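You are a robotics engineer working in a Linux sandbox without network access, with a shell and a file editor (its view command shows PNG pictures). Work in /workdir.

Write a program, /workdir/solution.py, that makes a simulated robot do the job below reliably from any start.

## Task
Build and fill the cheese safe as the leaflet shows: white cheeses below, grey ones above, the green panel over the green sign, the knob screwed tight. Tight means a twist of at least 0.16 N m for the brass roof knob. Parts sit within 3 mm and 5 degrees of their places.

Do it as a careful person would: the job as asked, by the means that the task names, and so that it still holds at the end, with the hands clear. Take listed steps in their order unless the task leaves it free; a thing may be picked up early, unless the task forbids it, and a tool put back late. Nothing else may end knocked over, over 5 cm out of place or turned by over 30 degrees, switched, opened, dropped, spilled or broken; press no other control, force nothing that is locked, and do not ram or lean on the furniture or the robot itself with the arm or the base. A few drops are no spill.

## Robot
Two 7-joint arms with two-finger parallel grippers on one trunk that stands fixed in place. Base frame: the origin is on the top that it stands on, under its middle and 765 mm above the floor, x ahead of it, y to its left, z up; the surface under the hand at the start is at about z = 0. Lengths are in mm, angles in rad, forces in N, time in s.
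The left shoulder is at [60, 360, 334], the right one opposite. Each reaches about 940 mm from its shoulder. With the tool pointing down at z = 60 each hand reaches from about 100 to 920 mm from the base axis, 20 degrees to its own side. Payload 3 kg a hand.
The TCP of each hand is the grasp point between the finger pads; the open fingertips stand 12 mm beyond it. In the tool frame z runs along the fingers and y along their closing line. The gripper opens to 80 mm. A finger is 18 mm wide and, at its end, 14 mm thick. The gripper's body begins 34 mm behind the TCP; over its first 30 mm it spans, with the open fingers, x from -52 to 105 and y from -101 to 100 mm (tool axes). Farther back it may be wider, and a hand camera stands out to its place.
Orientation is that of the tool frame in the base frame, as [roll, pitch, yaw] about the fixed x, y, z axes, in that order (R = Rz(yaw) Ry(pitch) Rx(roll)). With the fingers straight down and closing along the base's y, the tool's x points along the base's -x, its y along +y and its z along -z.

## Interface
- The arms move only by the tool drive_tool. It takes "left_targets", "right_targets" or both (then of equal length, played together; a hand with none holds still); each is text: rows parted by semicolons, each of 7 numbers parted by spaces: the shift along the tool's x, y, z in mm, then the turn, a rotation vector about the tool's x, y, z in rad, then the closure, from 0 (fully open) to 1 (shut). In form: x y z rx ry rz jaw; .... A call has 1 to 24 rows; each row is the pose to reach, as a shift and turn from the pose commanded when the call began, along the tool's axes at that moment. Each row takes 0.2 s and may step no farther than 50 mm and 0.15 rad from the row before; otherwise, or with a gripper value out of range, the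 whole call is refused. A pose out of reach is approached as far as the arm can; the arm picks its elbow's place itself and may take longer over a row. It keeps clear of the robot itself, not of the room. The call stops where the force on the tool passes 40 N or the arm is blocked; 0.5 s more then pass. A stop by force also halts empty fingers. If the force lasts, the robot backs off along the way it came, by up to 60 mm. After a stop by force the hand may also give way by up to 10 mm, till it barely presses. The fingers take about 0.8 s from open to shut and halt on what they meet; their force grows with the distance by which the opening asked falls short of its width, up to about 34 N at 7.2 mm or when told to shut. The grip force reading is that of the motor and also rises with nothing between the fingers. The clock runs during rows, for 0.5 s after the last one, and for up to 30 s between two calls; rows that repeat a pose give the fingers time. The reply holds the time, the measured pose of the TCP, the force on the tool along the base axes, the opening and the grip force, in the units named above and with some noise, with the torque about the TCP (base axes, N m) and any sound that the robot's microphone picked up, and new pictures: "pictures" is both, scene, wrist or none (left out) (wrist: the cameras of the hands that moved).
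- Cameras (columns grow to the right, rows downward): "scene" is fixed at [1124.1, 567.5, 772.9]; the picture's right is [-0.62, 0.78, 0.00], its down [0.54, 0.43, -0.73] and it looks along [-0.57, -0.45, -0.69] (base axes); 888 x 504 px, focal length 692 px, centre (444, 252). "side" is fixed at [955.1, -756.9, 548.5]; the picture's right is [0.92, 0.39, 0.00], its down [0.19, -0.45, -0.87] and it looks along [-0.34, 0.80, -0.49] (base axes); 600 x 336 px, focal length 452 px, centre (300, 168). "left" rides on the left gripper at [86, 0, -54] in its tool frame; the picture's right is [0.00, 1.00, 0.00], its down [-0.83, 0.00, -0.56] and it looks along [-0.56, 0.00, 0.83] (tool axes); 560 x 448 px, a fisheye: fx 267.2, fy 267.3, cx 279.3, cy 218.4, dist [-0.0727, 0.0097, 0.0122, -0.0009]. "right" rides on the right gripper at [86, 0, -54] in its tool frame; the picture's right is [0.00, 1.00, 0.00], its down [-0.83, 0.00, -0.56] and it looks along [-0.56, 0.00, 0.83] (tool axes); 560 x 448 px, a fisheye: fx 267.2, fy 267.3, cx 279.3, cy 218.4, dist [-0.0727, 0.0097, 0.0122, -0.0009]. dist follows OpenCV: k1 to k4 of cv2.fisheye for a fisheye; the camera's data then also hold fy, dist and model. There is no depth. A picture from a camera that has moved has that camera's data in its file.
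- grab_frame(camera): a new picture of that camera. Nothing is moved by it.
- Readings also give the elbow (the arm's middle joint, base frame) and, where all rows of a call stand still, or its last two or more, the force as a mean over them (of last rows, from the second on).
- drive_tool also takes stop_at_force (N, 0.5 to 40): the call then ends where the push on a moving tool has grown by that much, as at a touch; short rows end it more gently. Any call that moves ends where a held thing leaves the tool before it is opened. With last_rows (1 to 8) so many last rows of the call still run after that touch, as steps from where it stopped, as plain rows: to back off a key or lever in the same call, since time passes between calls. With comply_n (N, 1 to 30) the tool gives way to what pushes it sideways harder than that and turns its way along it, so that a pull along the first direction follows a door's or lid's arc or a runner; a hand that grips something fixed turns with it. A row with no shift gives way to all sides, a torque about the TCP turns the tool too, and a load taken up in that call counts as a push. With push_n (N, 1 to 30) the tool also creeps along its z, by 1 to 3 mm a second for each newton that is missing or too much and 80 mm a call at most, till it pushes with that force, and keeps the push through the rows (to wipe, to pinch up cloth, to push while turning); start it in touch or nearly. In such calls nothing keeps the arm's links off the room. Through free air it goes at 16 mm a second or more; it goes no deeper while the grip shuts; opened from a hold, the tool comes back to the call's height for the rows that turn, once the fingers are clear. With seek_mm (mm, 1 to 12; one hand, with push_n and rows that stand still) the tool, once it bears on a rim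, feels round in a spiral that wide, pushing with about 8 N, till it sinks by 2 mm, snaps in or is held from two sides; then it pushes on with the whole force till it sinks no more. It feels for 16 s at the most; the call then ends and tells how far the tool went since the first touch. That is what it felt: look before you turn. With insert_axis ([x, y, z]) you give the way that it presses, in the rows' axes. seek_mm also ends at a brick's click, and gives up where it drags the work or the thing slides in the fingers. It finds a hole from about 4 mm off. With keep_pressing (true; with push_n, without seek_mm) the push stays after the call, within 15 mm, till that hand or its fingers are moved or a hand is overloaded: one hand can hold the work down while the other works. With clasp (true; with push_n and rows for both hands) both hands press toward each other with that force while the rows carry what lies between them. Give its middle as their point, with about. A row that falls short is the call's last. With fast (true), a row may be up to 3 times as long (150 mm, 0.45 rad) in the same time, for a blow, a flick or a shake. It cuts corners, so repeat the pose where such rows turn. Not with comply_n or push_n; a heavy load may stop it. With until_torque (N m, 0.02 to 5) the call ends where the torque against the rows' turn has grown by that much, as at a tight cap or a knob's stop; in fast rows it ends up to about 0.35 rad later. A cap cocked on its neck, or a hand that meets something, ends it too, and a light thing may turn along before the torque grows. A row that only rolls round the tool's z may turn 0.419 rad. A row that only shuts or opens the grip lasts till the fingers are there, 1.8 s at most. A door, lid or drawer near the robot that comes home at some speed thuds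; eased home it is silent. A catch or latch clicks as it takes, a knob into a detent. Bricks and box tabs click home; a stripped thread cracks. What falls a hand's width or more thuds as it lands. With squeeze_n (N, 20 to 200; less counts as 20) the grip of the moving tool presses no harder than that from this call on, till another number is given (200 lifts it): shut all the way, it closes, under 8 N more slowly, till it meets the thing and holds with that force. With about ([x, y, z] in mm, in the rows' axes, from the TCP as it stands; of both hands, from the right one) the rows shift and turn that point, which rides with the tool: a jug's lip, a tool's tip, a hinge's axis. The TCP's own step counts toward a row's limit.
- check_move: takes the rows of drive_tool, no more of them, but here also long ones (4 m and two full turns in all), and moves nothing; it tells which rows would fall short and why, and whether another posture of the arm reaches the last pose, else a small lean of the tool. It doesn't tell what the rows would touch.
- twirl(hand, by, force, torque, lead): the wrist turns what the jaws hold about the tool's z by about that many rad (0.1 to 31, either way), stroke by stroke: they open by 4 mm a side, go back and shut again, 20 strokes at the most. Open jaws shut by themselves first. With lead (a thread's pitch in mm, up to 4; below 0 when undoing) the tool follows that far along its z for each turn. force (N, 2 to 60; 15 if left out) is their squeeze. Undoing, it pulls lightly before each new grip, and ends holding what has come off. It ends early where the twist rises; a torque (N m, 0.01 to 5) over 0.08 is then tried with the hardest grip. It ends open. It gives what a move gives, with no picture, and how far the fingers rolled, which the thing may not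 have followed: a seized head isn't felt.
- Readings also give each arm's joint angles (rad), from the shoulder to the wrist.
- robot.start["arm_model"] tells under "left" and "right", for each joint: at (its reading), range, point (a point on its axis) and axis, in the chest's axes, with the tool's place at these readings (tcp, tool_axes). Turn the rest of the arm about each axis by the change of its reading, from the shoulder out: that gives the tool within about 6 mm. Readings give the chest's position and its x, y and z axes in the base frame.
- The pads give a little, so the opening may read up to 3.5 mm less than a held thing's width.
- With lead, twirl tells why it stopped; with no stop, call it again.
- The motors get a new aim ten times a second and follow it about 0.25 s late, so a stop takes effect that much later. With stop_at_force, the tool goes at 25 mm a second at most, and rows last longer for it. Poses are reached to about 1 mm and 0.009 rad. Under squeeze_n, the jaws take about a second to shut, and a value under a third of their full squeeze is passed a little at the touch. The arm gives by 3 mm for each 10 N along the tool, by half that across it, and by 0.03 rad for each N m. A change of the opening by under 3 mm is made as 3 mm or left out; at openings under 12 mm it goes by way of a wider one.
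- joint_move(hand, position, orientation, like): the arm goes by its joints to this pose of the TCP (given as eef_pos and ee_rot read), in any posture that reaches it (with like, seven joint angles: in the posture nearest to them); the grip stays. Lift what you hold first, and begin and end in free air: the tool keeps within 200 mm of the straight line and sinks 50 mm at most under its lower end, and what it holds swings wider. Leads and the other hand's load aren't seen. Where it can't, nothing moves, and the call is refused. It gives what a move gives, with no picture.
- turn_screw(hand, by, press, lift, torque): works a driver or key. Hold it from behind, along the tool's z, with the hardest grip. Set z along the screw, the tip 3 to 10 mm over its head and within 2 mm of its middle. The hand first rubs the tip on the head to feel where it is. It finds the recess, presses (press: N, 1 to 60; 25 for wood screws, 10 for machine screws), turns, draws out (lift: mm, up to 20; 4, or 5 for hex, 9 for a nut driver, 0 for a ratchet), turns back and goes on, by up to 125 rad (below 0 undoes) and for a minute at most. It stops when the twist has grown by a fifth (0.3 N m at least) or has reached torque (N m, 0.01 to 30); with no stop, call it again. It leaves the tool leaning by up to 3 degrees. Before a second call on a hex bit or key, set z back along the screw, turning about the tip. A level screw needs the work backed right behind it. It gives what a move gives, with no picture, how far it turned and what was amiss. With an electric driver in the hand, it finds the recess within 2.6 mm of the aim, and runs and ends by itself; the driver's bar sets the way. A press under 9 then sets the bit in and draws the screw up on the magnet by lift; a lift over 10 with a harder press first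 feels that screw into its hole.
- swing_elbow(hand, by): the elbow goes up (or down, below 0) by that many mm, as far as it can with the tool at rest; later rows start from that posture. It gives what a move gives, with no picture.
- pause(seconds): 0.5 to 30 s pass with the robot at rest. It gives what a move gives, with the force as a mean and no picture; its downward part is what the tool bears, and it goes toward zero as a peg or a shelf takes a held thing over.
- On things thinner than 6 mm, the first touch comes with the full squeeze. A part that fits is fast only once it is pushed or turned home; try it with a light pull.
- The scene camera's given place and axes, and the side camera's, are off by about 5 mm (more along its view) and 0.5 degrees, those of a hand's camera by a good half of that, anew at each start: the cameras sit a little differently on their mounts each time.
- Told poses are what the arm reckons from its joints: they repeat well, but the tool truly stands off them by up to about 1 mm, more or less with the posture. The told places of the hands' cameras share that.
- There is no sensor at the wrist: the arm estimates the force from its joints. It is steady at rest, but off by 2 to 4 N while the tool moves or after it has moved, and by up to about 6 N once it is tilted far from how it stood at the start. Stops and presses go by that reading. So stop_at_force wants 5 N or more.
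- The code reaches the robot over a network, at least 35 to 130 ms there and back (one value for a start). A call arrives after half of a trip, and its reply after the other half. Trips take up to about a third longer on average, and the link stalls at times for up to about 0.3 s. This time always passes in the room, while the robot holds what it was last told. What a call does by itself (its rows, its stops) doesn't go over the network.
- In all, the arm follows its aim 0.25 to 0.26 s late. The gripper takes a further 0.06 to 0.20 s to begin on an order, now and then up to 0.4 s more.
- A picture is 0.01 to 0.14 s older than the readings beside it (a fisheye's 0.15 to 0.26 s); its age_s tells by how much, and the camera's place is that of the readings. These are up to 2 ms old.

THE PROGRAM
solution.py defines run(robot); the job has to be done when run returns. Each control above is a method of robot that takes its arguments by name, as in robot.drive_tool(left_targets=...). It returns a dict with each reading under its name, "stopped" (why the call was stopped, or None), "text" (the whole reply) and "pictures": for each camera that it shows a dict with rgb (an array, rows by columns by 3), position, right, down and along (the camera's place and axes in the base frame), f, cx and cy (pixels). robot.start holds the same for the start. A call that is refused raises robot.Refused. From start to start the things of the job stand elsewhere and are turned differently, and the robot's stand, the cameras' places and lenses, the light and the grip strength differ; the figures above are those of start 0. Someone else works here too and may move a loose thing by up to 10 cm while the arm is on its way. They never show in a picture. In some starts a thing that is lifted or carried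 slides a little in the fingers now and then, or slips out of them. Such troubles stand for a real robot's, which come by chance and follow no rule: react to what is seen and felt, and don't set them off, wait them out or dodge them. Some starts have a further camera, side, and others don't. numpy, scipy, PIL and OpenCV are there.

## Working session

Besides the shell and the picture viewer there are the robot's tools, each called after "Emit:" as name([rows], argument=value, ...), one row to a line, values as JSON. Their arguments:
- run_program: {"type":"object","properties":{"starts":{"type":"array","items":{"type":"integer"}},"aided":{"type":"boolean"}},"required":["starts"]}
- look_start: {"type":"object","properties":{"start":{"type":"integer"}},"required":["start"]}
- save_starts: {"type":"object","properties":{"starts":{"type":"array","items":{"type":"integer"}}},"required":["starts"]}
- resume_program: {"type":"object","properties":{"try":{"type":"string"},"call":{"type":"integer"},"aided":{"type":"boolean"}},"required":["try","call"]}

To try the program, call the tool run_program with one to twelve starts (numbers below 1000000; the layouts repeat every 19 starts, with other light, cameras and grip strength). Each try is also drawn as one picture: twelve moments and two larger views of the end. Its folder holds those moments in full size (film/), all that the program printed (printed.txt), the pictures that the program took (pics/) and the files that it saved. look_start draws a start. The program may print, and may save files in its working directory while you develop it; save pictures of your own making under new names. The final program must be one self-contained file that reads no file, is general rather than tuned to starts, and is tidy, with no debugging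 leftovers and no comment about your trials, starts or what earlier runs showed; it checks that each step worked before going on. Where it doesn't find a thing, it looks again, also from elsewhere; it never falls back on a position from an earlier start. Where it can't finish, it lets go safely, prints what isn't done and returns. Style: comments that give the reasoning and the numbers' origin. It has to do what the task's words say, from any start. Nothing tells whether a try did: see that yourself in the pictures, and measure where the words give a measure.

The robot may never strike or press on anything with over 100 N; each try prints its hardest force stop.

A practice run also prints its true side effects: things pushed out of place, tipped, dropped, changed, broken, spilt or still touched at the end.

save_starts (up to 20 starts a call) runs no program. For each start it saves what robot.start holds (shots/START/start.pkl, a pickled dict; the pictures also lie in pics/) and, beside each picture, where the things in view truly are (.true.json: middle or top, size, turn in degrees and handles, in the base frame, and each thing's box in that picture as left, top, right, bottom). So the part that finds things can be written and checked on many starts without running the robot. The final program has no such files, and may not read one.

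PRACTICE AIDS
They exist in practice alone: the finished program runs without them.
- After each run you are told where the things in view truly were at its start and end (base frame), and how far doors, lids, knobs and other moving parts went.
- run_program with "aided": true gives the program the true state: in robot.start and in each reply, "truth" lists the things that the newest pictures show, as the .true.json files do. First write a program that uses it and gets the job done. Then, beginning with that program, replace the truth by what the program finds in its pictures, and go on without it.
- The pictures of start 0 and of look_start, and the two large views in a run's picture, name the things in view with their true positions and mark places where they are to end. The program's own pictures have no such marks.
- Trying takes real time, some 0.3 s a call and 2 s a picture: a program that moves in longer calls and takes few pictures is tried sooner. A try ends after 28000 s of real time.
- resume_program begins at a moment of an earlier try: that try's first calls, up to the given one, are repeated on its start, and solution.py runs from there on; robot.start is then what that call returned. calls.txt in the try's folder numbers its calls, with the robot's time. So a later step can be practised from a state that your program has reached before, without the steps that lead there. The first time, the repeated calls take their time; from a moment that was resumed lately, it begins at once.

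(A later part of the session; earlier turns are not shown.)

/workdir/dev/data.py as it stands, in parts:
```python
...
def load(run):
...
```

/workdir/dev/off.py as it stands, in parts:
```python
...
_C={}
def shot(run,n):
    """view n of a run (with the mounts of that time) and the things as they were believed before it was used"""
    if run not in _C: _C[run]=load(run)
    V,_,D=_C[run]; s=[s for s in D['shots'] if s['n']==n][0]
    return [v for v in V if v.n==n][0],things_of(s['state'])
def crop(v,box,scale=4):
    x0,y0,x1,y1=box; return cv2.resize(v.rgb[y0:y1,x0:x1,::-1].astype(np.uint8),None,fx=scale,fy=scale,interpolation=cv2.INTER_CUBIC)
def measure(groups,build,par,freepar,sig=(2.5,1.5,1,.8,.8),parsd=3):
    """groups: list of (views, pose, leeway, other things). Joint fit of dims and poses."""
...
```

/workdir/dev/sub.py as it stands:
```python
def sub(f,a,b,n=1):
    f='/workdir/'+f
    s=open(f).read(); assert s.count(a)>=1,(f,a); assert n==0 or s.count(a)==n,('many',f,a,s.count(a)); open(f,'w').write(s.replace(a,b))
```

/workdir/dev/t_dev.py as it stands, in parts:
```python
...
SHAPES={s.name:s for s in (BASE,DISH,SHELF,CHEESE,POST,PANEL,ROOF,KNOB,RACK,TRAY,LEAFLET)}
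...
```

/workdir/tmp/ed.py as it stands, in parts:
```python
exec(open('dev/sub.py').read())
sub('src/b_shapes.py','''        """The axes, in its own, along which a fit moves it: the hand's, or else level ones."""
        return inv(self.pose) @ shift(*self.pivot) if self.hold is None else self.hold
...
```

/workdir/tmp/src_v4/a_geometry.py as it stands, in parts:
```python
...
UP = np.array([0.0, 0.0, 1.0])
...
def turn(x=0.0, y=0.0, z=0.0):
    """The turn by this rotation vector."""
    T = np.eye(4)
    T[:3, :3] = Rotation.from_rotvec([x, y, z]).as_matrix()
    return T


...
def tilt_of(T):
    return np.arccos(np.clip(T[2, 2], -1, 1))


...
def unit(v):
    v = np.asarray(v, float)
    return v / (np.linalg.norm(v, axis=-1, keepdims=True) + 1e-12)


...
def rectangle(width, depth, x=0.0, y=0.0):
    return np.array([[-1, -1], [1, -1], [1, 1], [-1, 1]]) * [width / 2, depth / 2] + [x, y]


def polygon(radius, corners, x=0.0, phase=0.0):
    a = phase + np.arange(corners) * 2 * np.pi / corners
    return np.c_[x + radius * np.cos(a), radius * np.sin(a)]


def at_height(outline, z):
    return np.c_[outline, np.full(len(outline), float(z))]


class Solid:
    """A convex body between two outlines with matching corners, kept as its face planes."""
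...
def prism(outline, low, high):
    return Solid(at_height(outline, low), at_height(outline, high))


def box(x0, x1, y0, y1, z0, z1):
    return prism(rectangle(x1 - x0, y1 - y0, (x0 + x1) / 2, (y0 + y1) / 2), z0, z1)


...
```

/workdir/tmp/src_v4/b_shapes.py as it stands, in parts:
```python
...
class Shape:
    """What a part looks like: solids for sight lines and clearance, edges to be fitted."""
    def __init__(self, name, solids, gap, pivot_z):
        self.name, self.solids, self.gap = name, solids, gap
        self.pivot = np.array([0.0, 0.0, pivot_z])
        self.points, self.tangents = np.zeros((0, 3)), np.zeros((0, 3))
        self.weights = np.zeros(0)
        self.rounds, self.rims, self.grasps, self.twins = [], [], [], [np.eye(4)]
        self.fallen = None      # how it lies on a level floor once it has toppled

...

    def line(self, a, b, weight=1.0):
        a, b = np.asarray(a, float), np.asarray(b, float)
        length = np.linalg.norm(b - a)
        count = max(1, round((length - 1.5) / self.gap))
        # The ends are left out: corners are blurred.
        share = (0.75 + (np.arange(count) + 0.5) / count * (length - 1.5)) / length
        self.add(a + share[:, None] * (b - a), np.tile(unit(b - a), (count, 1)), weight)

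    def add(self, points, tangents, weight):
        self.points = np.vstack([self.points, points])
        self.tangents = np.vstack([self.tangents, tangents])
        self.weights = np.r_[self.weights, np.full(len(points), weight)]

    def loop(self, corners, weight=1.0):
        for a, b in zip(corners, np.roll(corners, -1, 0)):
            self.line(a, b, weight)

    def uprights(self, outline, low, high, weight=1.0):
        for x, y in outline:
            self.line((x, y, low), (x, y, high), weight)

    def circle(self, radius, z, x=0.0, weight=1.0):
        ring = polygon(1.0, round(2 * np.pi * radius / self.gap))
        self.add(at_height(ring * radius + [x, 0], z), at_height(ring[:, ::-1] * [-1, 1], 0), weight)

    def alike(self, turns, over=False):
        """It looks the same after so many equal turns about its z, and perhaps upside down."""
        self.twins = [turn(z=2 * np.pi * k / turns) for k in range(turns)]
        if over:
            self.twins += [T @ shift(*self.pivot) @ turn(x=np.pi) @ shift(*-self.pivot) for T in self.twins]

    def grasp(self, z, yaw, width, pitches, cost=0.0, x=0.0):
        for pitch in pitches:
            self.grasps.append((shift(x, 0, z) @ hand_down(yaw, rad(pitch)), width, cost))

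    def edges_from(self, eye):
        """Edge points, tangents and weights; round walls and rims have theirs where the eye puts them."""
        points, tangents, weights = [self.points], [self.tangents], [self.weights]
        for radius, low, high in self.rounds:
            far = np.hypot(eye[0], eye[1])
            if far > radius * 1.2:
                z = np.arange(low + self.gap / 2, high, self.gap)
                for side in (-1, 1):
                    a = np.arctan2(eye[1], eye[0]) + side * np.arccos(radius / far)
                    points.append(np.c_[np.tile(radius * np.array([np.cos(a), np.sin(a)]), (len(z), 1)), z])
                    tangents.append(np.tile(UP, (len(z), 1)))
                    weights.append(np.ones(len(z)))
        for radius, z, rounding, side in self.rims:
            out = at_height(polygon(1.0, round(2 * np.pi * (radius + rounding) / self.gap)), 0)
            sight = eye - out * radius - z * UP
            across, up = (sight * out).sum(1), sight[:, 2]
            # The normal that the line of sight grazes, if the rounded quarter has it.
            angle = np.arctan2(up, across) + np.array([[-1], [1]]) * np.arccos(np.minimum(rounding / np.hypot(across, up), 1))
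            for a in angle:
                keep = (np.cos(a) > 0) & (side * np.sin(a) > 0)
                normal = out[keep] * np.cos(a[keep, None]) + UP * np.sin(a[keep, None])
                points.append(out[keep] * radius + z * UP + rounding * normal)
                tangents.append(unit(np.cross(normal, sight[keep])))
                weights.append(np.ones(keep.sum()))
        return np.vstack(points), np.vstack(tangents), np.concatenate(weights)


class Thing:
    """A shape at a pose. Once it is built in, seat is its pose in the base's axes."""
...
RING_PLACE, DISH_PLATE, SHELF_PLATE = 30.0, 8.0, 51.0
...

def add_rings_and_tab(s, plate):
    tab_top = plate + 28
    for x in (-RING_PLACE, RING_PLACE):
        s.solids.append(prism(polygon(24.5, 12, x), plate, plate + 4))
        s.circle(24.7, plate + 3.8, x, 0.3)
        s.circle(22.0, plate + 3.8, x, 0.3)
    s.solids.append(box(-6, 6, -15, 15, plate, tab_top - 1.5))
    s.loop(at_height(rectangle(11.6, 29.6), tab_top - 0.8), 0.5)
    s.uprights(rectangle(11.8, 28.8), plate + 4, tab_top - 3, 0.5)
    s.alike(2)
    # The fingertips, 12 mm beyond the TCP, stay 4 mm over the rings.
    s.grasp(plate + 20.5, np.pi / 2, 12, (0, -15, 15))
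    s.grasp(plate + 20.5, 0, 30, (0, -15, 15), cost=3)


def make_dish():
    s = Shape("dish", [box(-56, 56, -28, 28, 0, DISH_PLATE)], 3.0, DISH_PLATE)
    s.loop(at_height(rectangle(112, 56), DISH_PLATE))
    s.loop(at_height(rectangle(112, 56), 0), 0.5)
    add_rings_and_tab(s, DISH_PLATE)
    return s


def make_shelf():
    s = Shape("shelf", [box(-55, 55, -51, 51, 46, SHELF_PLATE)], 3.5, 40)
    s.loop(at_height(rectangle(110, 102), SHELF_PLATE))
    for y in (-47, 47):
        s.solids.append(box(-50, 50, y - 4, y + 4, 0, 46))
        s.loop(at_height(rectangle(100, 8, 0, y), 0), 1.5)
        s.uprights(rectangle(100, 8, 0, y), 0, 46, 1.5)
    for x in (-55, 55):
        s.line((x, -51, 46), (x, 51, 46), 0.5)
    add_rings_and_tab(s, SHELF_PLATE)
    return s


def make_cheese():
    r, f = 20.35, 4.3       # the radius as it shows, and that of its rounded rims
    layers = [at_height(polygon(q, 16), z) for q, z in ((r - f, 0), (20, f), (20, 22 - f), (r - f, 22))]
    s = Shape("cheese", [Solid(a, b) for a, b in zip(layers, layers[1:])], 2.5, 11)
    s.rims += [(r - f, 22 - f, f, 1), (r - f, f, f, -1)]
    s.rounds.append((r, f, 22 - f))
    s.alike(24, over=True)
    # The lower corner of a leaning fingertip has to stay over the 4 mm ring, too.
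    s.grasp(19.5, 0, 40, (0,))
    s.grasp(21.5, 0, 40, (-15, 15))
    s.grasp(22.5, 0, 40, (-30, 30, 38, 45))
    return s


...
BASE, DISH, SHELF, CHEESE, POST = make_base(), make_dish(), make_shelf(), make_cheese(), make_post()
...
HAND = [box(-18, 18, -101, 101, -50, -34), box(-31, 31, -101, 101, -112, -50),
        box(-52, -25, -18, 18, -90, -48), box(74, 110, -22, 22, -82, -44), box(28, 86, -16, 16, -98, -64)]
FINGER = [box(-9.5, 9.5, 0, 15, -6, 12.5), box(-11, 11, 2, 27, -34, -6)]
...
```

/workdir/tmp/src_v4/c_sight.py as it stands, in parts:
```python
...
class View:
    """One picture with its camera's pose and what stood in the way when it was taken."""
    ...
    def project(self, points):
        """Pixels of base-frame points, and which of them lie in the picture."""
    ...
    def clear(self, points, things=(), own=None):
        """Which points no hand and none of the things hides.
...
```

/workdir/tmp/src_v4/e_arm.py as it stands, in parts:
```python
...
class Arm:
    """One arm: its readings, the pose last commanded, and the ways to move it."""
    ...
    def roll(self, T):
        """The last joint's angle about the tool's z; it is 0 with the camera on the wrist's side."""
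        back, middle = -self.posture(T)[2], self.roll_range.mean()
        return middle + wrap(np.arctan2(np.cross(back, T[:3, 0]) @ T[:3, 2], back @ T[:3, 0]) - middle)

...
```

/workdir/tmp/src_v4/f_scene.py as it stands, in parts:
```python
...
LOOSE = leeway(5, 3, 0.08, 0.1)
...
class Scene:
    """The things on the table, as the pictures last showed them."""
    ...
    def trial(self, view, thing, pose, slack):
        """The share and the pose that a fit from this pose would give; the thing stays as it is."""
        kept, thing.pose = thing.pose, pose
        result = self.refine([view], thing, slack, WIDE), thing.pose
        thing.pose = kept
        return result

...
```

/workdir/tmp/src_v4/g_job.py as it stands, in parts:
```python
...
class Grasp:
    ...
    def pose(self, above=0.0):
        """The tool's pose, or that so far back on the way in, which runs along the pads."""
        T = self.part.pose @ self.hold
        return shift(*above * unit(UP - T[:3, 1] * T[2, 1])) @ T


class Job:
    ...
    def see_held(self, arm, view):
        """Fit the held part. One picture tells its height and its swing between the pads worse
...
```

View /workdir/tmp/m.png

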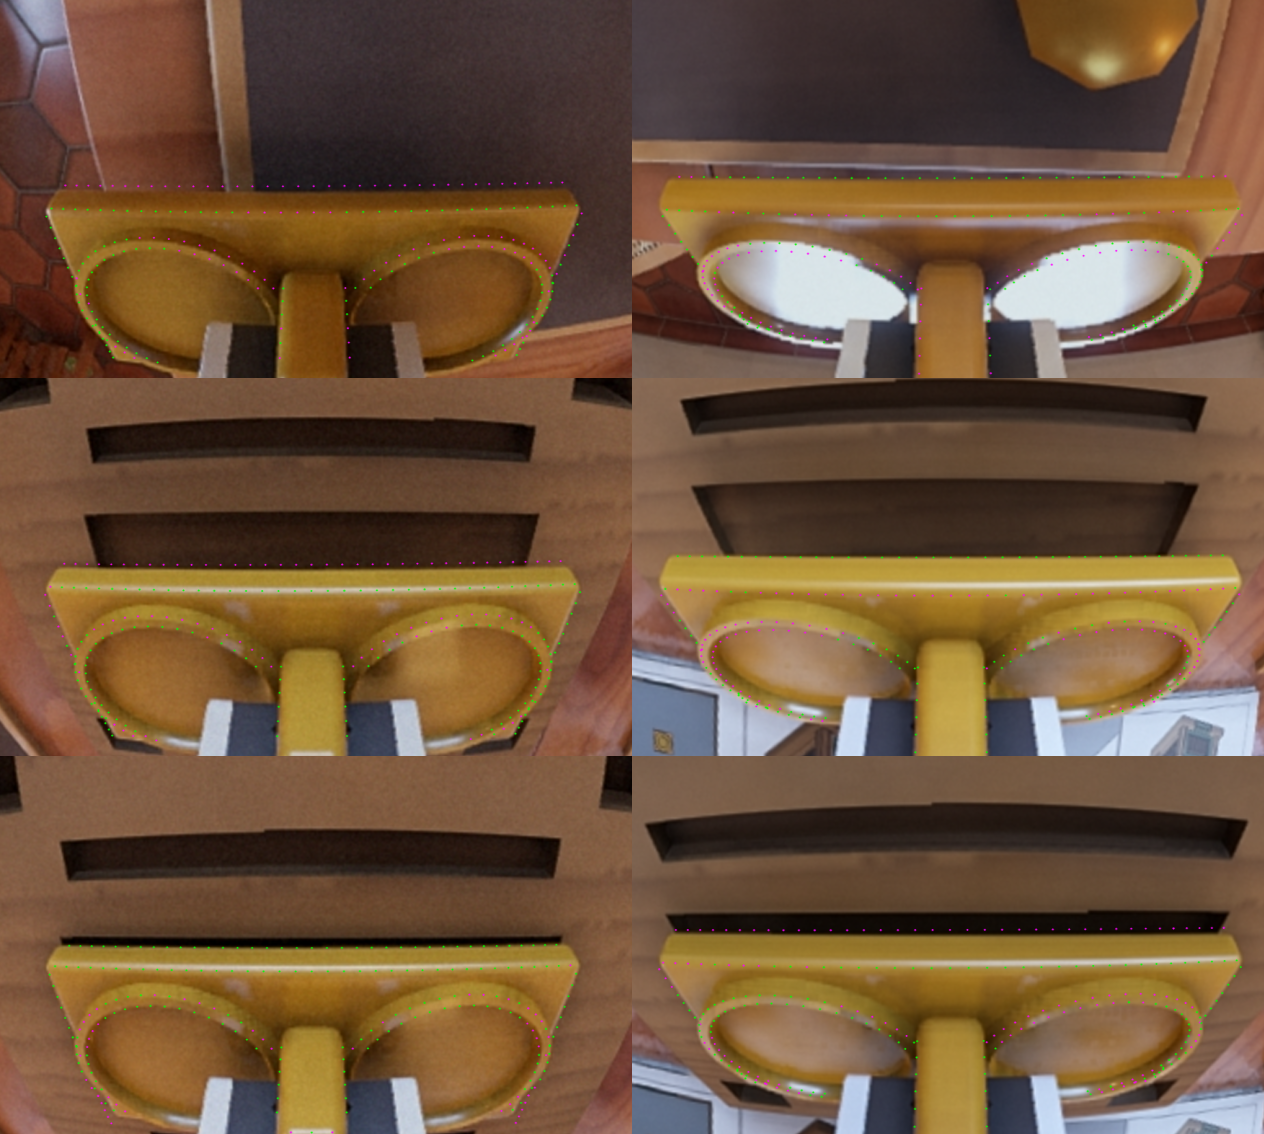

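```bash
cd /workdir && cat > tmp/e.py <<'E'
exec(open('dev/sub.py').read())
sub('src/b_shapes.py','self.rounds, self.rims, self.grasps','self.rounds, self.fillets, self.grasps')
sub('src/b_shapes.py','''    def alike(self''','''    def fillet(self, edge, first, second, radius, weight=1.0):
        """A rounded edge: points on the sharp edge that it replaces, and its two faces' normals."""
        first, second = (np.broadcast_to(normal, edge.shape) for normal in (first, second))
        self.fillets.append((edge - radius * (first + second), first, second, radius, weight))

    def rim(self, radius, z, rounding, out=1, up=1, x=0.0, weight=1.0):
        ring = at_height(polygon(1.0, round(2 * np.pi * radius / self.gap)), 0)
        self.fillet(ring * radius + [x, 0, z], out * ring, up * UP, rounding, weight)

    def alike(self''')
sub('src/b_shapes.py','''        for radius, z, rounding, side in self.rims:
            out = at_height(polygon(1.0, round(2 * np.pi * (radius + rounding) / self.gap)), 0)
            sight = eye - out * radius - z * UP
            across, up = (sight * out).sum(1), sight[:, 2]
            # The normal that the line of sight grazes, if the rounded quarter has it.
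            angle = np.arctan2(up, across) + np.array([[-1], [1]]) * np.arccos(np.minimum(rounding / np.hypot(across, up), 1))
            for a in angle:
                keep = (np.cos(a) > 0) & (side * np.sin(a) > 0)
                normal = out[keep] * np.cos(a[keep, None]) + UP * np.sin(a[keep, None])
                points.append(out[keep] * radius + z * UP + rounding * normal)
                tangents.append(unit(np.cross(normal, sight[keep])))
                weights.append(np.ones(keep.sum()))
''','''        for axis, first, second, radius, weight in self.fillets:
            u, v = ((eye - axis) * first).sum(1), ((eye - axis) * second).sum(1)
            # The normal that the line of sight grazes, if the rounded quarter has it.
            for a in np.arctan2(v, u) + np.array([[-1], [1]]) * np.arccos(np.minimum(radius / np.hypot(u, v), 1)):
                keep = (np.cos(a) > 0) & (np.sin(a) > 0)
                points.append((axis + radius * (first * np.cos(a[:, None]) + second * np.sin(a[:, None])))[keep])
                tangents.append(np.cross(first, second)[keep])
                weights.append(np.full(keep.sum(), weight))
''')
sub('src/b_shapes.py','''round walls and rims have theirs''','''round walls and fillets have theirs''')
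sub('src/b_shapes.py','''    s.rims += [(r - f, 22 - f, f, 1), (r - f, f, f, -1)]
''','''    s.rim(r, 22, f)
    s.rim(r, 0, f, up=-1)
''')
E
python tmp/e.py; cat > tmp/dish.py <<'E'
exec(open('/workdir/dev/off.py').read())
log=lambda *a:None
def build(p,ringw=.3,tabw=.5):
    L,W,H,f=p['L'],p['W'],p['H'],p['f']
    layers=[at_height(rectangle(L-2*d,W-2*d),z) for d,z in ((f,0),(0,f),(0,H-f),(f,H))]
    s=Shape('dish',[Solid(a,b) for a,b in zip(layers,layers[1:])],3.0,8)
    for k in range(4):
        R=turn(z=k*np.pi/2)[:3,:3]; a,b,n=(L,W,19) if k%2==0 else (W,L,37)
        for z,up in ((0,-1),(H,1)):
            s.fillet(np.c_[np.full(n,a/2),np.linspace(-b/2+2.5,b/2-2.5,n),np.full(n,z)]@R.T,R[:,0],up*UP,f)
    ring=at_height(polygon(1.0,48),0)
    for x in (-30,30):
        s.fillet(ring*p['Ro']+[x,0,H+p['h']],ring,UP,p['g'],ringw); s.fillet(ring*p['Ri']+[x,0,H+p['h']],-ring,UP,p['g'],ringw)
    s.solids.append(box(-5.5,5.5,-14.5,14.5,8,34.5))
    for sx,sy in itertools.product((-1,1),(-1,1)):
        s.fillet(np.c_[np.full(8,sx*p['tx']),np.full(8,sy*p['ty']),np.linspace(13,33,8)],[sx,0,0],[0,sy,0],p['tf'],tabw)
    for sx in (-1,1):
        s.fillet(np.c_[np.full(8,sx*p['tx']),np.linspace(-12,12,8),np.full(8,p['tz'])],[sx,0,0],UP,p['tf'],tabw)
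        s.fillet(np.c_[np.linspace(-3,3,3),np.full(3,sx*p['ty']),np.full(3,p['tz'])],[0,sx,0],UP,p['tf'],tabw)
    s.alike(2); return s
P0=dict(L=112,W=56,H=8,f=1.5,Ro=24.7,Ri=22,h=4,g=.8,tx=6,ty=15,tz=36,tf=2)
def dish_sets():
    S=[]
    for f in sorted(glob.glob('/workdir/runs/0[23][24]_*/shots.pkl')):
        run=f.split('/')[3]; D=pickle.load(open(f,'rb'))
        if 0 not in D.get('states',{}): continue
        sh=[s for s in D['shots'] if 'state' in s and not s['state']['done'][0]]
        held=[s['n'] for s in sh if s['state']['held']]
        if not held: continue
        pre=[s['n'] for s in sh if s['n']<held[0]][-3:]
        V={n:shot(run,n) for n in pre+held}; _C.clear(); S.append((run,pre,held,V))
    return S
E
cat > tmp/a7.py <<'E'
exec(open('/workdir/tmp/dish.py').read())
S=dish_sets()
for run,pre,held,V in S:
    for v,T in V.values():
        for t in T: t.shape=t.shape.name
        v.__class__=View
pickle.dump([(run,pre,held,{n:(v.__dict__|{'blockers':None},[t.__dict__ for t in T],[b[1] for b in v.blockers]) for n,(v,T) in V.items()}) for run,pre,held,V in S],open('/workdir/tmp/dishsets.pkl','wb'))
print([(r,len(h)) for r,p,h,V in S])
E
cat >> tmp/dish.py <<'E'
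def load_sets():
    out=[]
    for run,pre,held,V in pickle.load(open('/workdir/tmp/dishsets.pkl','rb')):
        W={}
        for n,(vd,Td,B) in V.items():
            v=View.__new__(View); v.__dict__=vd; v.blockers=list(zip((HAND[:2],FINGER,FINGER),B)); T=[]
            for d in Td:
                t=Thing.__new__(Thing); t.__dict__=d; t.shape=SHAPES[d['shape']]; T.append(t)
            W[n]=(v,T)
        out.append((run,pre,held,W))
    return out
E
python tmp/a7.py; cat > tmp/a8.py <<'E'
exec(open('/workdir/tmp/dish.py').read())
S=load_sets(); groups=[]
for run,pre,held,V in S:
    T=V[pre[-1]][1]; d=[t for t in T if t.shape is DISH][0]
    if tilt_of(d.pose)>.01: continue
    groups.append(([V[n][0] for n in pre],d.pose,np.array([3,3,.3,.004,.004,.03]),[t for t in T if t is not d]))
import io,contextlib
b=io.StringIO()
with contextlib.redirect_stdout(b): par,th=measure(groups,lambda p:build(p,1,1),P0,['L','W','H','f','Ro','Ri','h','g','tx','ty','tz','tf'],sig=(1.5,1,.8,.8),parsd=1)
print('\n'.join(b.getvalue().split('\n')[:8]))
E
time python tmp/a8.py
```

```text
[('024_start34', 3), ('024_start35', 3), ('024_start36', 3), ('024_start37', 3), ('024_start38', 3), ('024_start39', 3), ('024_start40', 3), ('024_start41', 3), ('024_start42', 3), ('024_start43', 3), ('024_start47', 3), ('024_start50', 3), ('032_start44', 14), ('032_start45', 3), ('032_start46', 3), ('032_start48', 3), ('032_start49', 3), ('032_start51', 3), ('032_start52', 3), ('032_start53', 15), ('032_start55', 3), ('032_start56', 3), ('032_start61', 3), ('032_start69', 3)]
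{'L': '112.31+-0.10', 'W': '56.44+-0.12', 'H': '8.87+-0.13', 'f': '3.13+-0.19', 'Ro': '24.69+-0.04', 'Ri': '21.47+-0.03', 'h': '0.46+-0.17', 'g': '-3.42+-0.28', 'tx': '6.01+-0.03', 'ty': '15.10+-0.17', 'tz': '36.47+-0.17', 'tf': '3.48+-0.49'}
    [ 677.1 -191.7    7.9] yaw 90.0 tilt 0.3 0.72
    [ 646.8 -178.9    8.5] yaw 5.9 tilt 0.4 0.66
    [ 674.5 -197.9    7.7] yaw 88.7 tilt 0.1 0.66
    [ 675.2 -197.5    8.2] yaw 88.7 tilt 0.3 0.70
    [ 613.5 -206.1    8.5] yaw 83.7 tilt 0.3 0.67
    [ 674.7 -197.3    7.8] yaw 88.8 tilt 0.1 0.75
    [ 623.4 -197.5    7.6] yaw 88.6 tilt 0.2 0.61
real	0m25.823s
user	0m47.759s
sys	0m1.345s
```

```bash
cd /workdir && cat > tmp/a9.py <<'E'
exec(open('/workdir/tmp/dish.py').read())
S=load_sets(); ims=[]
for run,pre,held,V in [S[k] for k in (0,5,13,20)]:
    row=[]
    for n in (pre[1],pre[2]):
        v,T=V[n]; d=[t for t in T if t.shape is DISH][0]
        uv=v.project(d.skin)[0]; a=uv.min(0).astype(int)-6; b=uv.max(0).astype(int)+6; m=(a[0]+b[0])//2+25
        row.append(cv2.resize(crop(v,(max(a[0],0),max(a[1],0),m,b[1]),4),(600,300),interpolation=cv2.INTER_AREA))
    ims.append(np.hstack(row))
cv2.imwrite('tmp/m.png',np.vstack(ims))
E
python tmp/a9.py
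```

```text
(no output)
```

View /workdir/tmp/m.png

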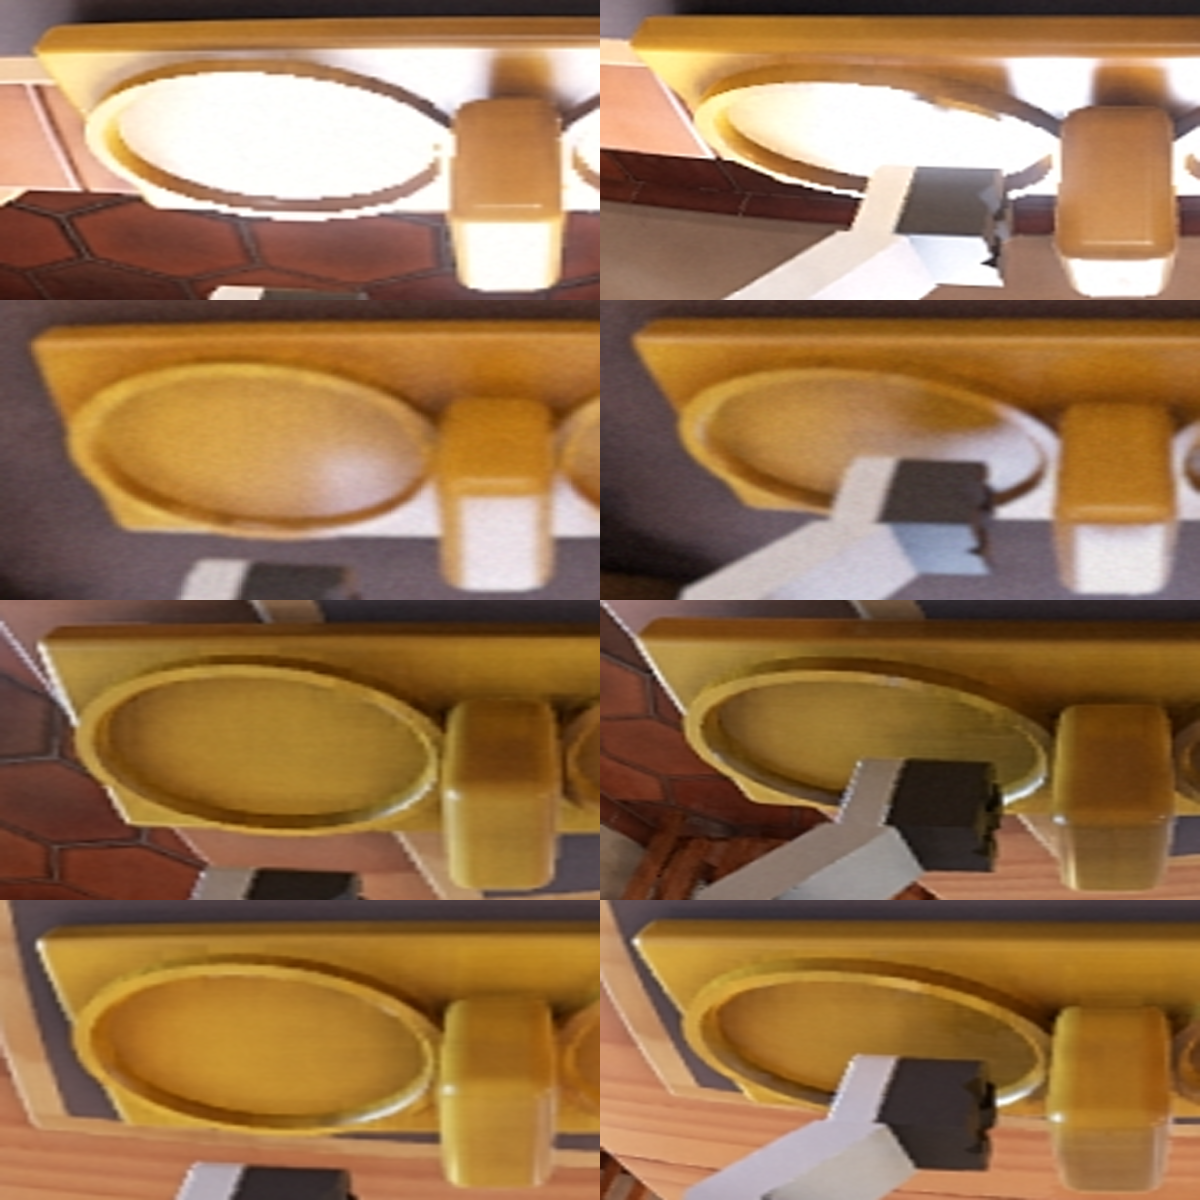

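```bash
cd /workdir && python - <<'E'
s=open('tmp/dish.py').read()
s=s.replace("""        s.fillet(ring*p['Ro']+[x,0,H+p['h']],ring,UP,p['g'],ringw); s.fillet(ring*p['Ri']+[x,0,H+p['h']],-ring,UP,p['g'],ringw)
""","""        for r in ('Ro','Ri'): s.add(ring*p[r]+[x,0,p['h']],np.cross(ring,UP),ringw)
""").replace("h=4,","h=12,").replace("def build(p,ringw=.3,tabw=.5)","def build(p,ringw=.3,tabw=.5,topw=0)").replace("    s.alike(2); return s","    if topw: s.loop(at_height(rectangle(L-2*f*.3,W-2*f*.3),H-f*.3),topw)\n    s.alike(2); return s")
open('tmp/dish.py','w').write(s)
E
cat > tmp/a8.py <<'E'
exec(open('/workdir/tmp/dish.py').read())
S=load_sets(); groups=[]
for run,pre,held,V in S:
    T=V[pre[-1]][1]; d=[t for t in T if t.shape is DISH][0]
    if tilt_of(d.pose)>.01: continue
    groups.append(([V[n][0] for n in pre],d.pose,np.array([3,3,.3,.004,.004,.03]),[t for t in T if t is not d]))
import io,contextlib
for free in (['L','W','H','f','Ro','Ri','h','tx','ty','tz','tf'],['f','Ro','Ri','h','tf']):
    b=io.StringIO()
    with contextlib.redirect_stdout(b): par,th=measure(groups,lambda p:build(p,1,1),P0,free,sig=(1.5,1,.8,.8),parsd=1)
    print(b.getvalue().split('\n')[0], np.mean([t.pose[2,3] for t in th]), np.mean([float(l.split()[-1]) for l in b.getvalue().strip().split('\n')[1:]]))
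E
python tmp/a8.py
```

```text
{'L': '112.61+-0.10', 'W': '56.52+-0.12', 'H': '8.59+-0.13', 'f': '3.02+-0.18', 'Ro': '24.58+-0.01', 'Ri': '21.87+-0.01', 'h': '12.31+-0.06', 'tx': '6.02+-0.03', 'ty': '15.15+-0.17', 'tz': '36.48+-0.17', 'tf': '3.73+-0.48'} 8.056056581495042 0.7295454545454546
{'f': '1.96+-0.03', 'Ro': '24.59+-0.01', 'Ri': '21.88+-0.01', 'h': '12.01+-0.02', 'tf': '3.16+-0.08'} 8.341099852259207 0.7277272727272727
```

```bash
cd /workdir && cat > tmp/a10.py <<'E'
exec(open('/workdir/tmp/dish.py').read())
S=load_sets(); P=dict(P0,f=2,Ro=24.6,Ri=21.9,h=12,tf=3)
class A:
    def carry_at(s,pose): Arm.carry_at(s,pose)
LOG=[]
def log(*a): LOG.append(' '.join(map(str,a)))
old=DISH
for name,shape in (('old',old),('r.3',build(P,.3,.5)),('r.6',build(P,.6,.5)),('r.5 t.3',build(P,.5,.5,.3))):
    shares=[];slid=[];spread=[];detail=[]
    for run,pre,held,V in S:
        a=A(); job=Job.__new__(Job); job.scene=Scene(); pts=[]
        for k,n in enumerate(held[:8]):
            v,T=V[n]; d0=[t for t in T if t.shape is old][0]; a.pose=v.tool
            if k==0: d=Thing(shape,d0.pose); a.held=d; a.carry_at(d0.pose); first=a.in_hand
            d.pose=a.pose@a.in_hand; job.scene.things=[t for t in T if t is not d0]+[d]; LOG.clear()
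            try: job.see_held(a,v)
            except Trouble: pass
            shares.append(float(LOG[0].split()[1])); pts.append(a.in_hand[:3,3])
            if 'SLID' in LOG[0]: slid.append((run[-2:],n,' '.join(LOG[0].split()[1:])))
        if len(held)==3: spread.append(np.ptp(pts,0)); detail.append(pts[-1]-first[:3,3])
    print(name,'share mean %.2f min %.2f'%(np.mean(shares),np.min(shares)),'spread',np.mean(spread,0),np.max(spread,0),'vs grasp',np.mean(detail,0),np.std(detail,0))
    for s in slid: print('    ',*s)
E
time python tmp/a10.py
```

```text
old share mean 0.56 min 0.42 spread [0.7  0.08 0.52] [2.8  0.18 5.8 ] vs grasp [-0.76  0.11  0.29] [0.8  0.27 0.55]
     37 44 0.48 [0.8 0. 1.5] [-0.3 0.3 0.2] SLID 0.50
     38 44 0.45 [0.2 0.1 1.9] [-0. 5. -0.2] SLID 0.46
     44 44 0.61 [-0.1 -0.1 -0.8] [-0.1 -4.2 0.2] SLID 0.61
     53 75 0.44 [ 0.5 -0. -2.4] [-0.3 -7.8 -0.1] SLID 0.45
     53 81 0.42 [-0.1 0.5 1.9] [-0.3 5. -1.4] SLID 0.42
     55 40 0.43 [-0. 0.1 6.4] [-0.1 -0.2 0.1] SLID 0.44
     55 43 0.43 [-1.1 -0.1 -5.8] [-0.1 -1.2 -0.2] SLID 0.58
     56 44 0.46 [1. 0.1 1.4] [-0.1 0.4 0. ] SLID 0.49
r.3 share mean 0.73 min 0.50 spread [0.15 0.08 0.06] [0.33 0.15 0.16] vs grasp [-0.04  0.11 -0.13] [0.32 0.25 0.19]
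     34 42 0.50 [ 1.4 0.1 -1.1] [-0.1 -2. 0. ] SLID 0.53
     53 70 0.51 [ 1.6 -0.7 -1.4] [-0.1 -2. -0.1] SLID 0.56
r.6 share mean 0.72 min 0.50 spread [0.15 0.06 0.08] [0.3  0.15 0.2 ] vs grasp [-0.04  0.11 -0.12] [0.35 0.25 0.08]
     53 70 0.52 [ 1.5 -0.7 -1.3] [-0. -1.9 -0.1] SLID 0.57
r.5 t.3 share mean 0.69 min 0.47 spread [0.15 0.07 0.08] [0.27 0.15 0.21] vs grasp [-0.05  0.11 -0.16] [0.31 0.25 0.19]
     34 42 0.47 [ 1.4 0.1 -1.1] [-0.1 -2. -0. ] SLID 0.50
     53 70 0.49 [ 1.6 -0.7 -1.4] [-0.1 -2.1 -0.1] SLID 0.53
real	2m20.776s
user	2m15.834s
sys	0m1.147s
```

```bash
cd /workdir && cat > tmp/a11.py <<'E'
import glob,re,collections,os,numpy as np
H=collections.defaultdict(list); SL=collections.defaultdict(list); C=collections.defaultdict(list); TR=collections.defaultdict(list)
for d in sorted(glob.glob('/workdir/runs/0[23][24]_*')):
    f=d+'/log.txt' if os.path.exists(d+'/log.txt') else d+'/printed.txt'
    part=None; n=0
    for l in open(f):
        if l.startswith('=== advance'): part=l.split(' call')[0].split()[-1]; call=l.split(' call ')[1].split()[0]; n=0
        if l.startswith('plan'): part=re.search('dish|shelf|cheese|post|panel|roof|knob',l).group()
        if l.startswith('  held'):
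            H[part].append(float(l.split()[1]))
            if 'SLID' in l: SL[part].append(d[-2:]+'@'+call+' '+' '.join(l.split()[1:]))
        if l.startswith('  check'): C[part].append((float(l.split()[1]),float(l.split()[3])))
        if l.startswith('  settled'):
            n+=1
            if n==2: TR[part].append(d[-2:]+'@'+call)
for p in H:
    c=np.array(C[p]); print(p,'held %.2f min %.2f'%(np.mean(H[p]),np.percentile(H[p],2)),'check %.2f min %.2f maxdiff %.2f'%(c[:,0].mean(),c[:,0].min(),(c[:,1]-c[:,0]).max()),'retries',TR[p])
    if p!='dish':
        for s in SL[p]: print('     ',s.replace('[ ','[').replace(' ]',']'))
E
python tmp/a11.py
```

```text
dish held 0.56 min 0.43 check 0.63 min 0.56 maxdiff 0.01 retries ['44@32', '53@61', '53@128']
cheese held 0.71 min 0.40 check 0.84 min 0.67 maxdiff 0.08 retries []
      34@111 0.62 [-1.4 -0.1 0.9] [0. 0. 0.] SLID 0.64
      34@128 0.66 [-1.4 0. 0.9] [-0. 0.1 -0.] SLID 0.76
      35@107 0.46 [-1.7 0.4 0.9] [-0. 0.1 -0.] SLID 0.48
      38@79 0.62 [-0.2 0.7 -0.3] [0. -1.8 0.] SLID 0.69
      38@148 0.72 [-1.3 -0. 0.8] [-0. 0. 0.] SLID 0.78
      39@66 0.41 [-1.6 -0.1 2.1] [0. 0. -0.] SLID 0.74
      39@122 0.43 [-1. -0.1 0.9] [-0. -0. 0.] SLID 0.54
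      39@140 0.70 [-1.4 -0.1 0.8] [-0. 0. 0.] SLID 0.74
      40@75 0.24 [-0.3 -0.2 2.7] [-0. 4.2 0.] SLID 0.70
      40@135 0.44 [-3.2 0.7 1.6] [-0. -0.2 -0.] SLID 0.49
      40@135 0.73 [1.9 0.1 1.2] [-0. -8.2 -0.] SLID 0.75
      40@172 0.71 [-0.6 -0.1 1.4] [-0. -3. -0.] SLID 0.74
      41@50 0.49 [-2.7 0.2 3.8] [-0. -0. -0.] SLID 0.78
      41@106 0.58 [-1.8 0.3 1.1] [-0. 0. -0.] SLID 0.63
      41@125 0.55 [-1.2 0.2 0.9] [-0. 0. -0.] SLID 0.71
      42@58 0.67 [1.9 0.1 0.] [-0. -3.5 -0.] SLID 0.70
      42@78 0.68 [0. 0.6 -0.5] [-0.1 -1.7 -0.] SLID 0.80
      42@146 0.62 [-1.5 0.1 0.9] [-0. 0.1 0.] SLID 0.65
      43@112 0.67 [-1.3 0.5 0.9] [-0. 0. -0.] SLID 0.72
      43@131 0.61 [-1.5 -0.3 1.] [-0. -0. -0.] SLID 0.68
      47@125 0.59 [-1.6 0.2 1.2] [-0. 0. 0.] SLID 0.68
      50@69 0.68 [-1.4 0.1 1.1] [-0. 0. -0.] SLID 0.77
      50@105 0.66 [-1.6 -0.1 0.9] [0. -0.1 -0.] SLID 0.68
      50@141 0.69 [-1.3 -0. 0.9] [-0. 0. -0.] SLID 0.77
      45@54 0.74 [-0.7 -0.1 1.1] [0. 0. -0.] SLID 0.80
      45@71 0.75 [-1.3 -0.1 0.8] [-0. 0. 0.] SLID 0.77
      45@71 0.36 [-0.7 -0.1 2.9] [0. 0. -0.] SLID 0.78
      45@126 0.60 [-1.8 -0. 1.2] [0. -0. 0.] SLID 0.66
      46@110 0.62 [-1.4 0. 0.9] [0. 0.1 0.] SLID 0.65
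      46@146 0.72 [-0.5 -0. 1.3] [0. -2.9 0.] SLID 0.73
      48@252 0.65 [-1.2 -0.1 0.7] [0. 0. -0.] SLID 0.72
      48@270 0.71 [-1.4 0. 1.] [-0. -0.1 -0.] SLID 0.76
      49@100 0.75 [0.2 0.4 -0.1] [0.1 -1.9 0.] SLID 0.76
      49@100 0.39 [0.2 0.1 3.8] [0. 0. -0.] SLID 0.82
      51@141 0.64 [-1.2 -0. 0.8] [0. 0.1 0.] SLID 0.66
      56@106 0.60 [-1.7 0. 0.9] [0. 0.1 -0.] SLID 0.63
      56@126 0.70 [-1.5 0.1 0.9] [0. 0.1 -0.] SLID 0.75
      61@107 0.56 [-1.6 -0.1 1.] [0. 0. 0.] SLID 0.57
      69@111 0.46 [-1.5 0.4 1.1] [-0. -0.1 0.] SLID 0.61
      69@146 0.69 [-1.2 0. 1.] [0. 0.1 -0.] SLID 0.76
shelf held 0.72 min 0.58 check 0.67 min 0.57 maxdiff 0.00 retries []
post held 0.80 min 0.66 check 0.80 min 0.66 maxdiff 0.03 retries ['39@225', '45@245', '46@224']
      42@313 0.65 [0.4 0.1 -0.2] [0. 1.2 -0.] SLID 0.66
      49@188 0.44 [-0.6 0.3 18.8] [-0. 0.3 0.] SLID 0.54
      49@188 0.50 [-0.7 0.1 5.7] [0. 0.3 -0.1] SLID 0.79
      55@201 0.46 [-0.8 0.4 12.4] [0.2 0.4 0.] SLID 0.78
panel held 0.75 min 0.59 check 0.83 min 0.72 maxdiff 0.09 retries ['49@273']
      34@256 0.67 [0.5 0.2 2.4] [0.1 -0. -0.] SLID 0.72
      35@297 0.74 [-0.4 -0.1 1.4] [-0.1 0.6 0.] SLID 0.76
      47@275 0.75 [-0.6 0. 1.9] [-0. 0.5 0.2] SLID 0.76
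      47@300 0.71 [-0.9 -0.2 2.2] [-0. 0.3 0.] SLID 0.72
      44@411 0.72 [0.4 -0. 2.9] [-0.1 -0.2 0.] SLID 0.81
      44@436 0.60 [-0.5 -0. 1.5] [-0. 0.5 -0.] SLID 0.60
      45@347 0.65 [-0. -0.1 5.3] [-0. 0.2 0.1] SLID 0.81
      46@321 0.80 [-0.5 -0. 1.7] [0. 0.3 0.1] SLID 0.81
      48@438 0.68 [-0.5 -0.1 2.] [0. 0.2 0.2] SLID 0.69
      49@273 0.52 [0.1 -0.1 4.9] [-0.1 -9.2 0.] SLID 0.69
      51@329 0.68 [0.1 -0. 4.2] [0.2 0. -0.1] SLID 0.87
      51@353 0.58 [0.2 0.3 3.7] [0.2 -0.3 0.1] SLID 0.75
      55@270 0.58 [0.3 -0. 4.5] [-0.1 -0.1 0.1] SLID 0.71
      55@319 0.67 [-0.4 -0.1 1.6] [-0.1 0.4 -0.] SLID 0.67
      56@322 0.76 [-0.8 0. 1.6] [0.2 0.4 0.2] SLID 0.76
      69@129 0.66 [1.5 0.2 -2.7] [0.3 1.2 -0.2] SLID 0.68
      69@129 0.61 [-1.9 0.2 2.8] [0. -0.9 0.3] SLID 0.74
roof held 0.76 min 0.53 check 0.83 min 0.78 maxdiff 0.01 retries []
      38@343 0.45 [-0.9 -0. 3.6] [0.1 0.3 -0.] SLID 0.73
      49@375 0.55 [-0.1 -0. 1.7] [-0. -0.6 -0.] SLID 0.81
knob held 0.61 min 0.45 check 0.72 min 0.61 maxdiff 0.07 retries []
      47@345 0.42 [0.4 0. -0.9] [0.6 1.6 -0.2] SLID 0.49
      69@374 0.64 [-2.2 0.2 1.] [-0.1 2.1 0.1] SLID 0.64
      69@374 0.53 [3.1 -0.1 -2.9] [0.1 -1.9 -0.] SLID 0.57
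```

```bash
cd /workdir && cat > tmp/e.py <<'E'
exec(open('dev/sub.py').read())
s=open('src/b_shapes.py').read()
a=s.index('def add_rings_and_tab'); b=s.index('def make_shelf')
s=s[:a]+'''def add_rings_and_tab(s, plate):
    for x in (-RING_PLACE, RING_PLACE):
        s.solids.append(prism(polygon(24.5, 12, x), plate, plate + 4))
        s.circle(24.6, plate + 3.9, x, 0.5)
        s.circle(21.9, plate + 3.9, x, 0.5)
    s.solids.append(box(-6, 6, -15, 15, plate, plate + 26.5))
    s.alike(2)
    # The fingertips, 12 mm beyond the TCP, stay 4 mm over the rings.
    s.grasp(plate + 20.5, np.pi / 2, 12, (0, -15, 15))
    s.grasp(plate + 20.5, 0, 30, (0, -15, 15), cost=3)


def make_dish():
    """It is glazed and its plate rounded by 2 mm: only the outline is an edge, the rest gleams."""
    layers = [at_height(rectangle(112 - 2 * inset, 56 - 2 * inset), z) for inset, z in ((2, 0), (0, 2), (0, 6), (2, 8))]
    s = Shape("dish", [Solid(a, b) for a, b in zip(layers, layers[1:])], 3.0, DISH_PLATE)
    for z, up in ((0, -UP), (DISH_PLATE, UP)):
        corners = at_height(rectangle(112, 56), z)
        for a, b in zip(corners, np.roll(corners, -1, 0)):
            s.fillet(s.spaced(a, b, 1.5), np.cross(unit(b - a), UP), up, 2)
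    for x, y in rectangle(2, 2):
        s.fillet(s.spaced((6 * x, 15 * y, 12), (6 * x, 15 * y, 33)), (x, 0, 0), (0, y, 0), 0.8, 0.5)
    add_rings_and_tab(s, DISH_PLATE)
    return s


'''+s[b:]
open('src/b_shapes.py','w').write(s)
sub('src/b_shapes.py','''    add_rings_and_tab(s, SHELF_PLATE)
''','''    s.loop(at_height(rectangle(11.6, 29.6), SHELF_PLATE + 27.2), 0.5)
    s.uprights(rectangle(11.8, 28.8), SHELF_PLATE + 4, SHELF_PLATE + 25, 0.5)
    add_rings_and_tab(s, SHELF_PLATE)
''')
sub('src/b_shapes.py','''    def line(self, a, b, weight=1.0):
        a, b = np.asarray(a, float), np.asarray(b, float)
        length = np.linalg.norm(b - a)
        count = max(1, round((length - 1.5) / self.gap))
        # The ends are left out: corners are blurred.
        share = (0.75 + (np.arange(count) + 0.5) / count * (length - 1.5)) / length
        self.add(a + share[:, None] * (b - a), np.tile(unit(b - a), (count, 1)), weight)
''','''    def spaced(self, a, b, ends=0.75):
        """Points from a to b. The ends are left out: corners are blurred."""
        way = np.subtract(b, a)
        length = np.linalg.norm(way) - 2 * ends
        count = max(1, round(length / self.gap))
        return a + np.outer(ends + (np.arange(count) + 0.5) / count * length, unit(way))

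    def line(self, a, b, weight=1.0):
        points = self.spaced(a, b)
        self.add(points, np.tile(unit(np.subtract(b, a)), (len(points), 1)), weight)
''')
sub('src/b_shapes.py','''    def rim(self, radius, z, rounding, out=1, up=1, x=0.0, weight=1.0):
        ring = at_height(polygon(1.0, round(2 * np.pi * radius / self.gap)), 0)
        self.fillet(ring * radius + [x, 0, z], out * ring, up * UP, rounding, weight)

''','')
sub('src/b_shapes.py','''    s.rim(r, 22, f)
    s.rim(r, 0, f, up=-1)
''','''    out = at_height(polygon(1.0, 51), 0)
    s.fillet(r * out, out, -UP, f)
    s.fillet(r * out + 22 * UP, out, UP, f)
''')
E
python tmp/e.py; cat > tmp/a10.py <<'E'
exec(open('/workdir/tmp/dish.py').read())
S=load_sets(); P=dict(P0,f=2,Ro=24.6,Ri=21.9,h=12,tf=3)
class A:
    def carry_at(s,pose): Arm.carry_at(s,pose)
LOG=[]
def log(*a): LOG.append(' '.join(map(str,a)))
old=DISH
def variant(tab):
    s=make_dish(); s.fillets=s.fillets[:8]
    if tab:
        s.solids[-1]=box(-5.2,5.2,-14.2,14.2,8,34.5)
        for x,y in rectangle(2,2): s.fillet(s.spaced((6*x,15*y,12),(6*x,15*y,33)),(x,0,0),(0,y,0),3,.5)
    return s
for name,shape in (('src',old),('notab',variant(0)),('tab3',variant(1))):
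    shares=[];slid=[];spread=[];detail=[];looks=[]
    for run,pre,held,V in S:
        a=A(); job=Job.__new__(Job); job.scene=Scene(); pts=[]
        for k,n in enumerate(held[:4]):
            v,T=V[n]; d0=[t for t in T if t.shape is old][0]; a.pose=v.tool
            if k==0: d=Thing(shape,d0.pose); a.held=d; a.carry_at(d0.pose); first=a.in_hand
            d.pose=a.pose@a.in_hand; job.scene.things=[t for t in T if t is not d0]+[d]; LOG.clear()
            try: job.see_held(a,v)
            except Trouble: pass
            shares.append(float(LOG[0].split()[1])); pts.append(a.in_hand[:3,3])
            if 'SLID' in LOG[0]: slid.append((run[-2:],n,' '.join(LOG[0].split()[1:])))
        if len(held)==3: spread.append(np.ptp(pts,0)); detail.append(pts[-1]-first[:3,3])
        for n in pre:
            v,T=V[n]; d0=[t for t in T if t.shape is old][0]; d=Thing(shape,d0.pose); job.scene.things=[t for t in T if t is not d0]+[d]
            looks.append(job.scene.trial(v,d,d.pose,LOOSE)[0])
    print(name,'share mean %.2f min %.2f'%(np.mean(shares),np.min(shares)),'looks %.2f'%np.mean(looks),np.sort(looks)[:4],'spread',np.mean(spread,0),np.max(spread,0),'vs grasp',np.mean(detail,0),np.std(detail,0))
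    for s in slid: print('    ',*s)
E
python tmp/a10.py; grep -B6 -A6 "end of its reach" runs/032_start45/log.txt runs/032_start61/log.txt | grep "joints\|elbow\|reach;\|unflip" | cut -c1-220
```

```text
src share mean 0.73 min 0.57 looks 0.76 [0.55 0.62 0.65 0.68] spread [0.15 0.08 0.12] [0.33 0.21 0.94] vs grasp [-0.05  0.1  -0.17] [0.34 0.26 0.19]
     34 47 0.70 [ 0.7 0. -1.1] [ 0.1 -1.7 -0. ] SLID 0.73
     53 70 0.59 [ 1.4 -0.7 -1.3] [ 0. -1.7 -0. ] SLID 0.64
notab share mean 0.72 min 0.55 looks 0.76 [0.56 0.62 0.64 0.68] spread [0.15 0.1  0.12] [0.33 0.28 0.95] vs grasp [-0.05  0.12 -0.17] [0.34 0.26 0.19]
     34 47 0.69 [ 0.7 0.1 -1.1] [ 0.1 -1.6 -0. ] SLID 0.73
     53 70 0.58 [ 1.4 -0.6 -1.3] [ 0. -1.7 -0. ] SLID 0.64
tab3 share mean 0.72 min 0.56 looks 0.76 [0.56 0.62 0.64 0.67] spread [0.16 0.09 0.13] [0.33 0.24 0.94] vs grasp [-0.05  0.1  -0.17] [0.34 0.26 0.19]
     34 47 0.70 [ 0.7 0. -1.1] [ 0.1 -1.6 -0. ] SLID 0.74
     53 70 0.59 [ 1.4 -0.6 -1.3] [ 0. -1.7 0. ] SLID 0.65
runs/032_start45/log.txt:grey cheese: the left arm is at the end of its reach; looking again.
runs/032_start45/log.txt-      joints [-0.9 -0.7  0.8  2.6  0.5  1.1 -0.5] [440. 389. 290.] swing 0.50
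runs/032_start45/log.txt-      elbow 0.50 -> 0.10 in 1.7 s [-0.3  0.2  0.1] [-0.   0.1  0.1] aim [ 0.  -0.4  0. ] [-0.3 -0.   0.3] None [-0.3 -0.5  0.2  2.7  0.1  1.  -0.2]
runs/032_start45/log.txt-      joints [0.2 0.3 0.1 1.8 0.2 1.3 0.8] [ 586. -111.  297.] swing 0.04
runs/032_start45/log.txt-      joints [ 0.2 -0.2  0.2  2.4  0.3  1.3  0.8] [ 426. -152.  317.] swing 0.04
runs/032_start45/log.txt-      joints [ 0.  -0.2 -0.1  2.4  0.1  1.2  0.4] [ 456. -373.  267.] swing 0.02
runs/032_start45/log.txt-      joints [-0.2 -0.5  0.1  2.6  0.1  1.  -0.1] [ 441. -391.  290.] swing 0.05
runs/032_start61/log.txt-      joints [-0.1 -0.3  0.   3.   1.9  0.2  0.7] [386. 401. 164.] swing 0.02
runs/032_start61/log.txt:grey cheese: the left arm is at the end of its reach; looking again.
runs/032_start61/log.txt-      joints [-1.  -0.7  0.9  2.6  0.6  1.1 -0.6] [440. 390. 290.] swing 0.61
runs/032_start61/log.txt-      elbow 0.61 -> 0.19 in 1.5 s [-0.2  0.1 -0.2] [ 0.   0.  -0.3] aim [ 0.2  0.2 -0.4] [0.3 0.1 0. ] None [-0.5 -0.5  0.4  2.6  0.2  1.  -0.2]
runs/032_start61/log.txt-      joints [0.6 0.4 0.  1.5 0.1 1.6 0.2] [516.  25. 326.] swing 0.02
runs/032_start61/log.txt-      joints [ 0.4  0.2 -0.1  2.  -0.   1.4 -0.1] [ 545. -196.  276.] swing 0.02
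runs/032_start61/log.txt-      joints [ 0.4  0.7 -0.2  1.1  0.   1.7 -0.3] [ 716. -196.  274.] swing 0.12
runs/032_start61/log.txt-      joints [-0.2 -0.5  0.1  2.7  0.1  1.  -0.1] [ 438. -390.  290.] swing 0.04
```

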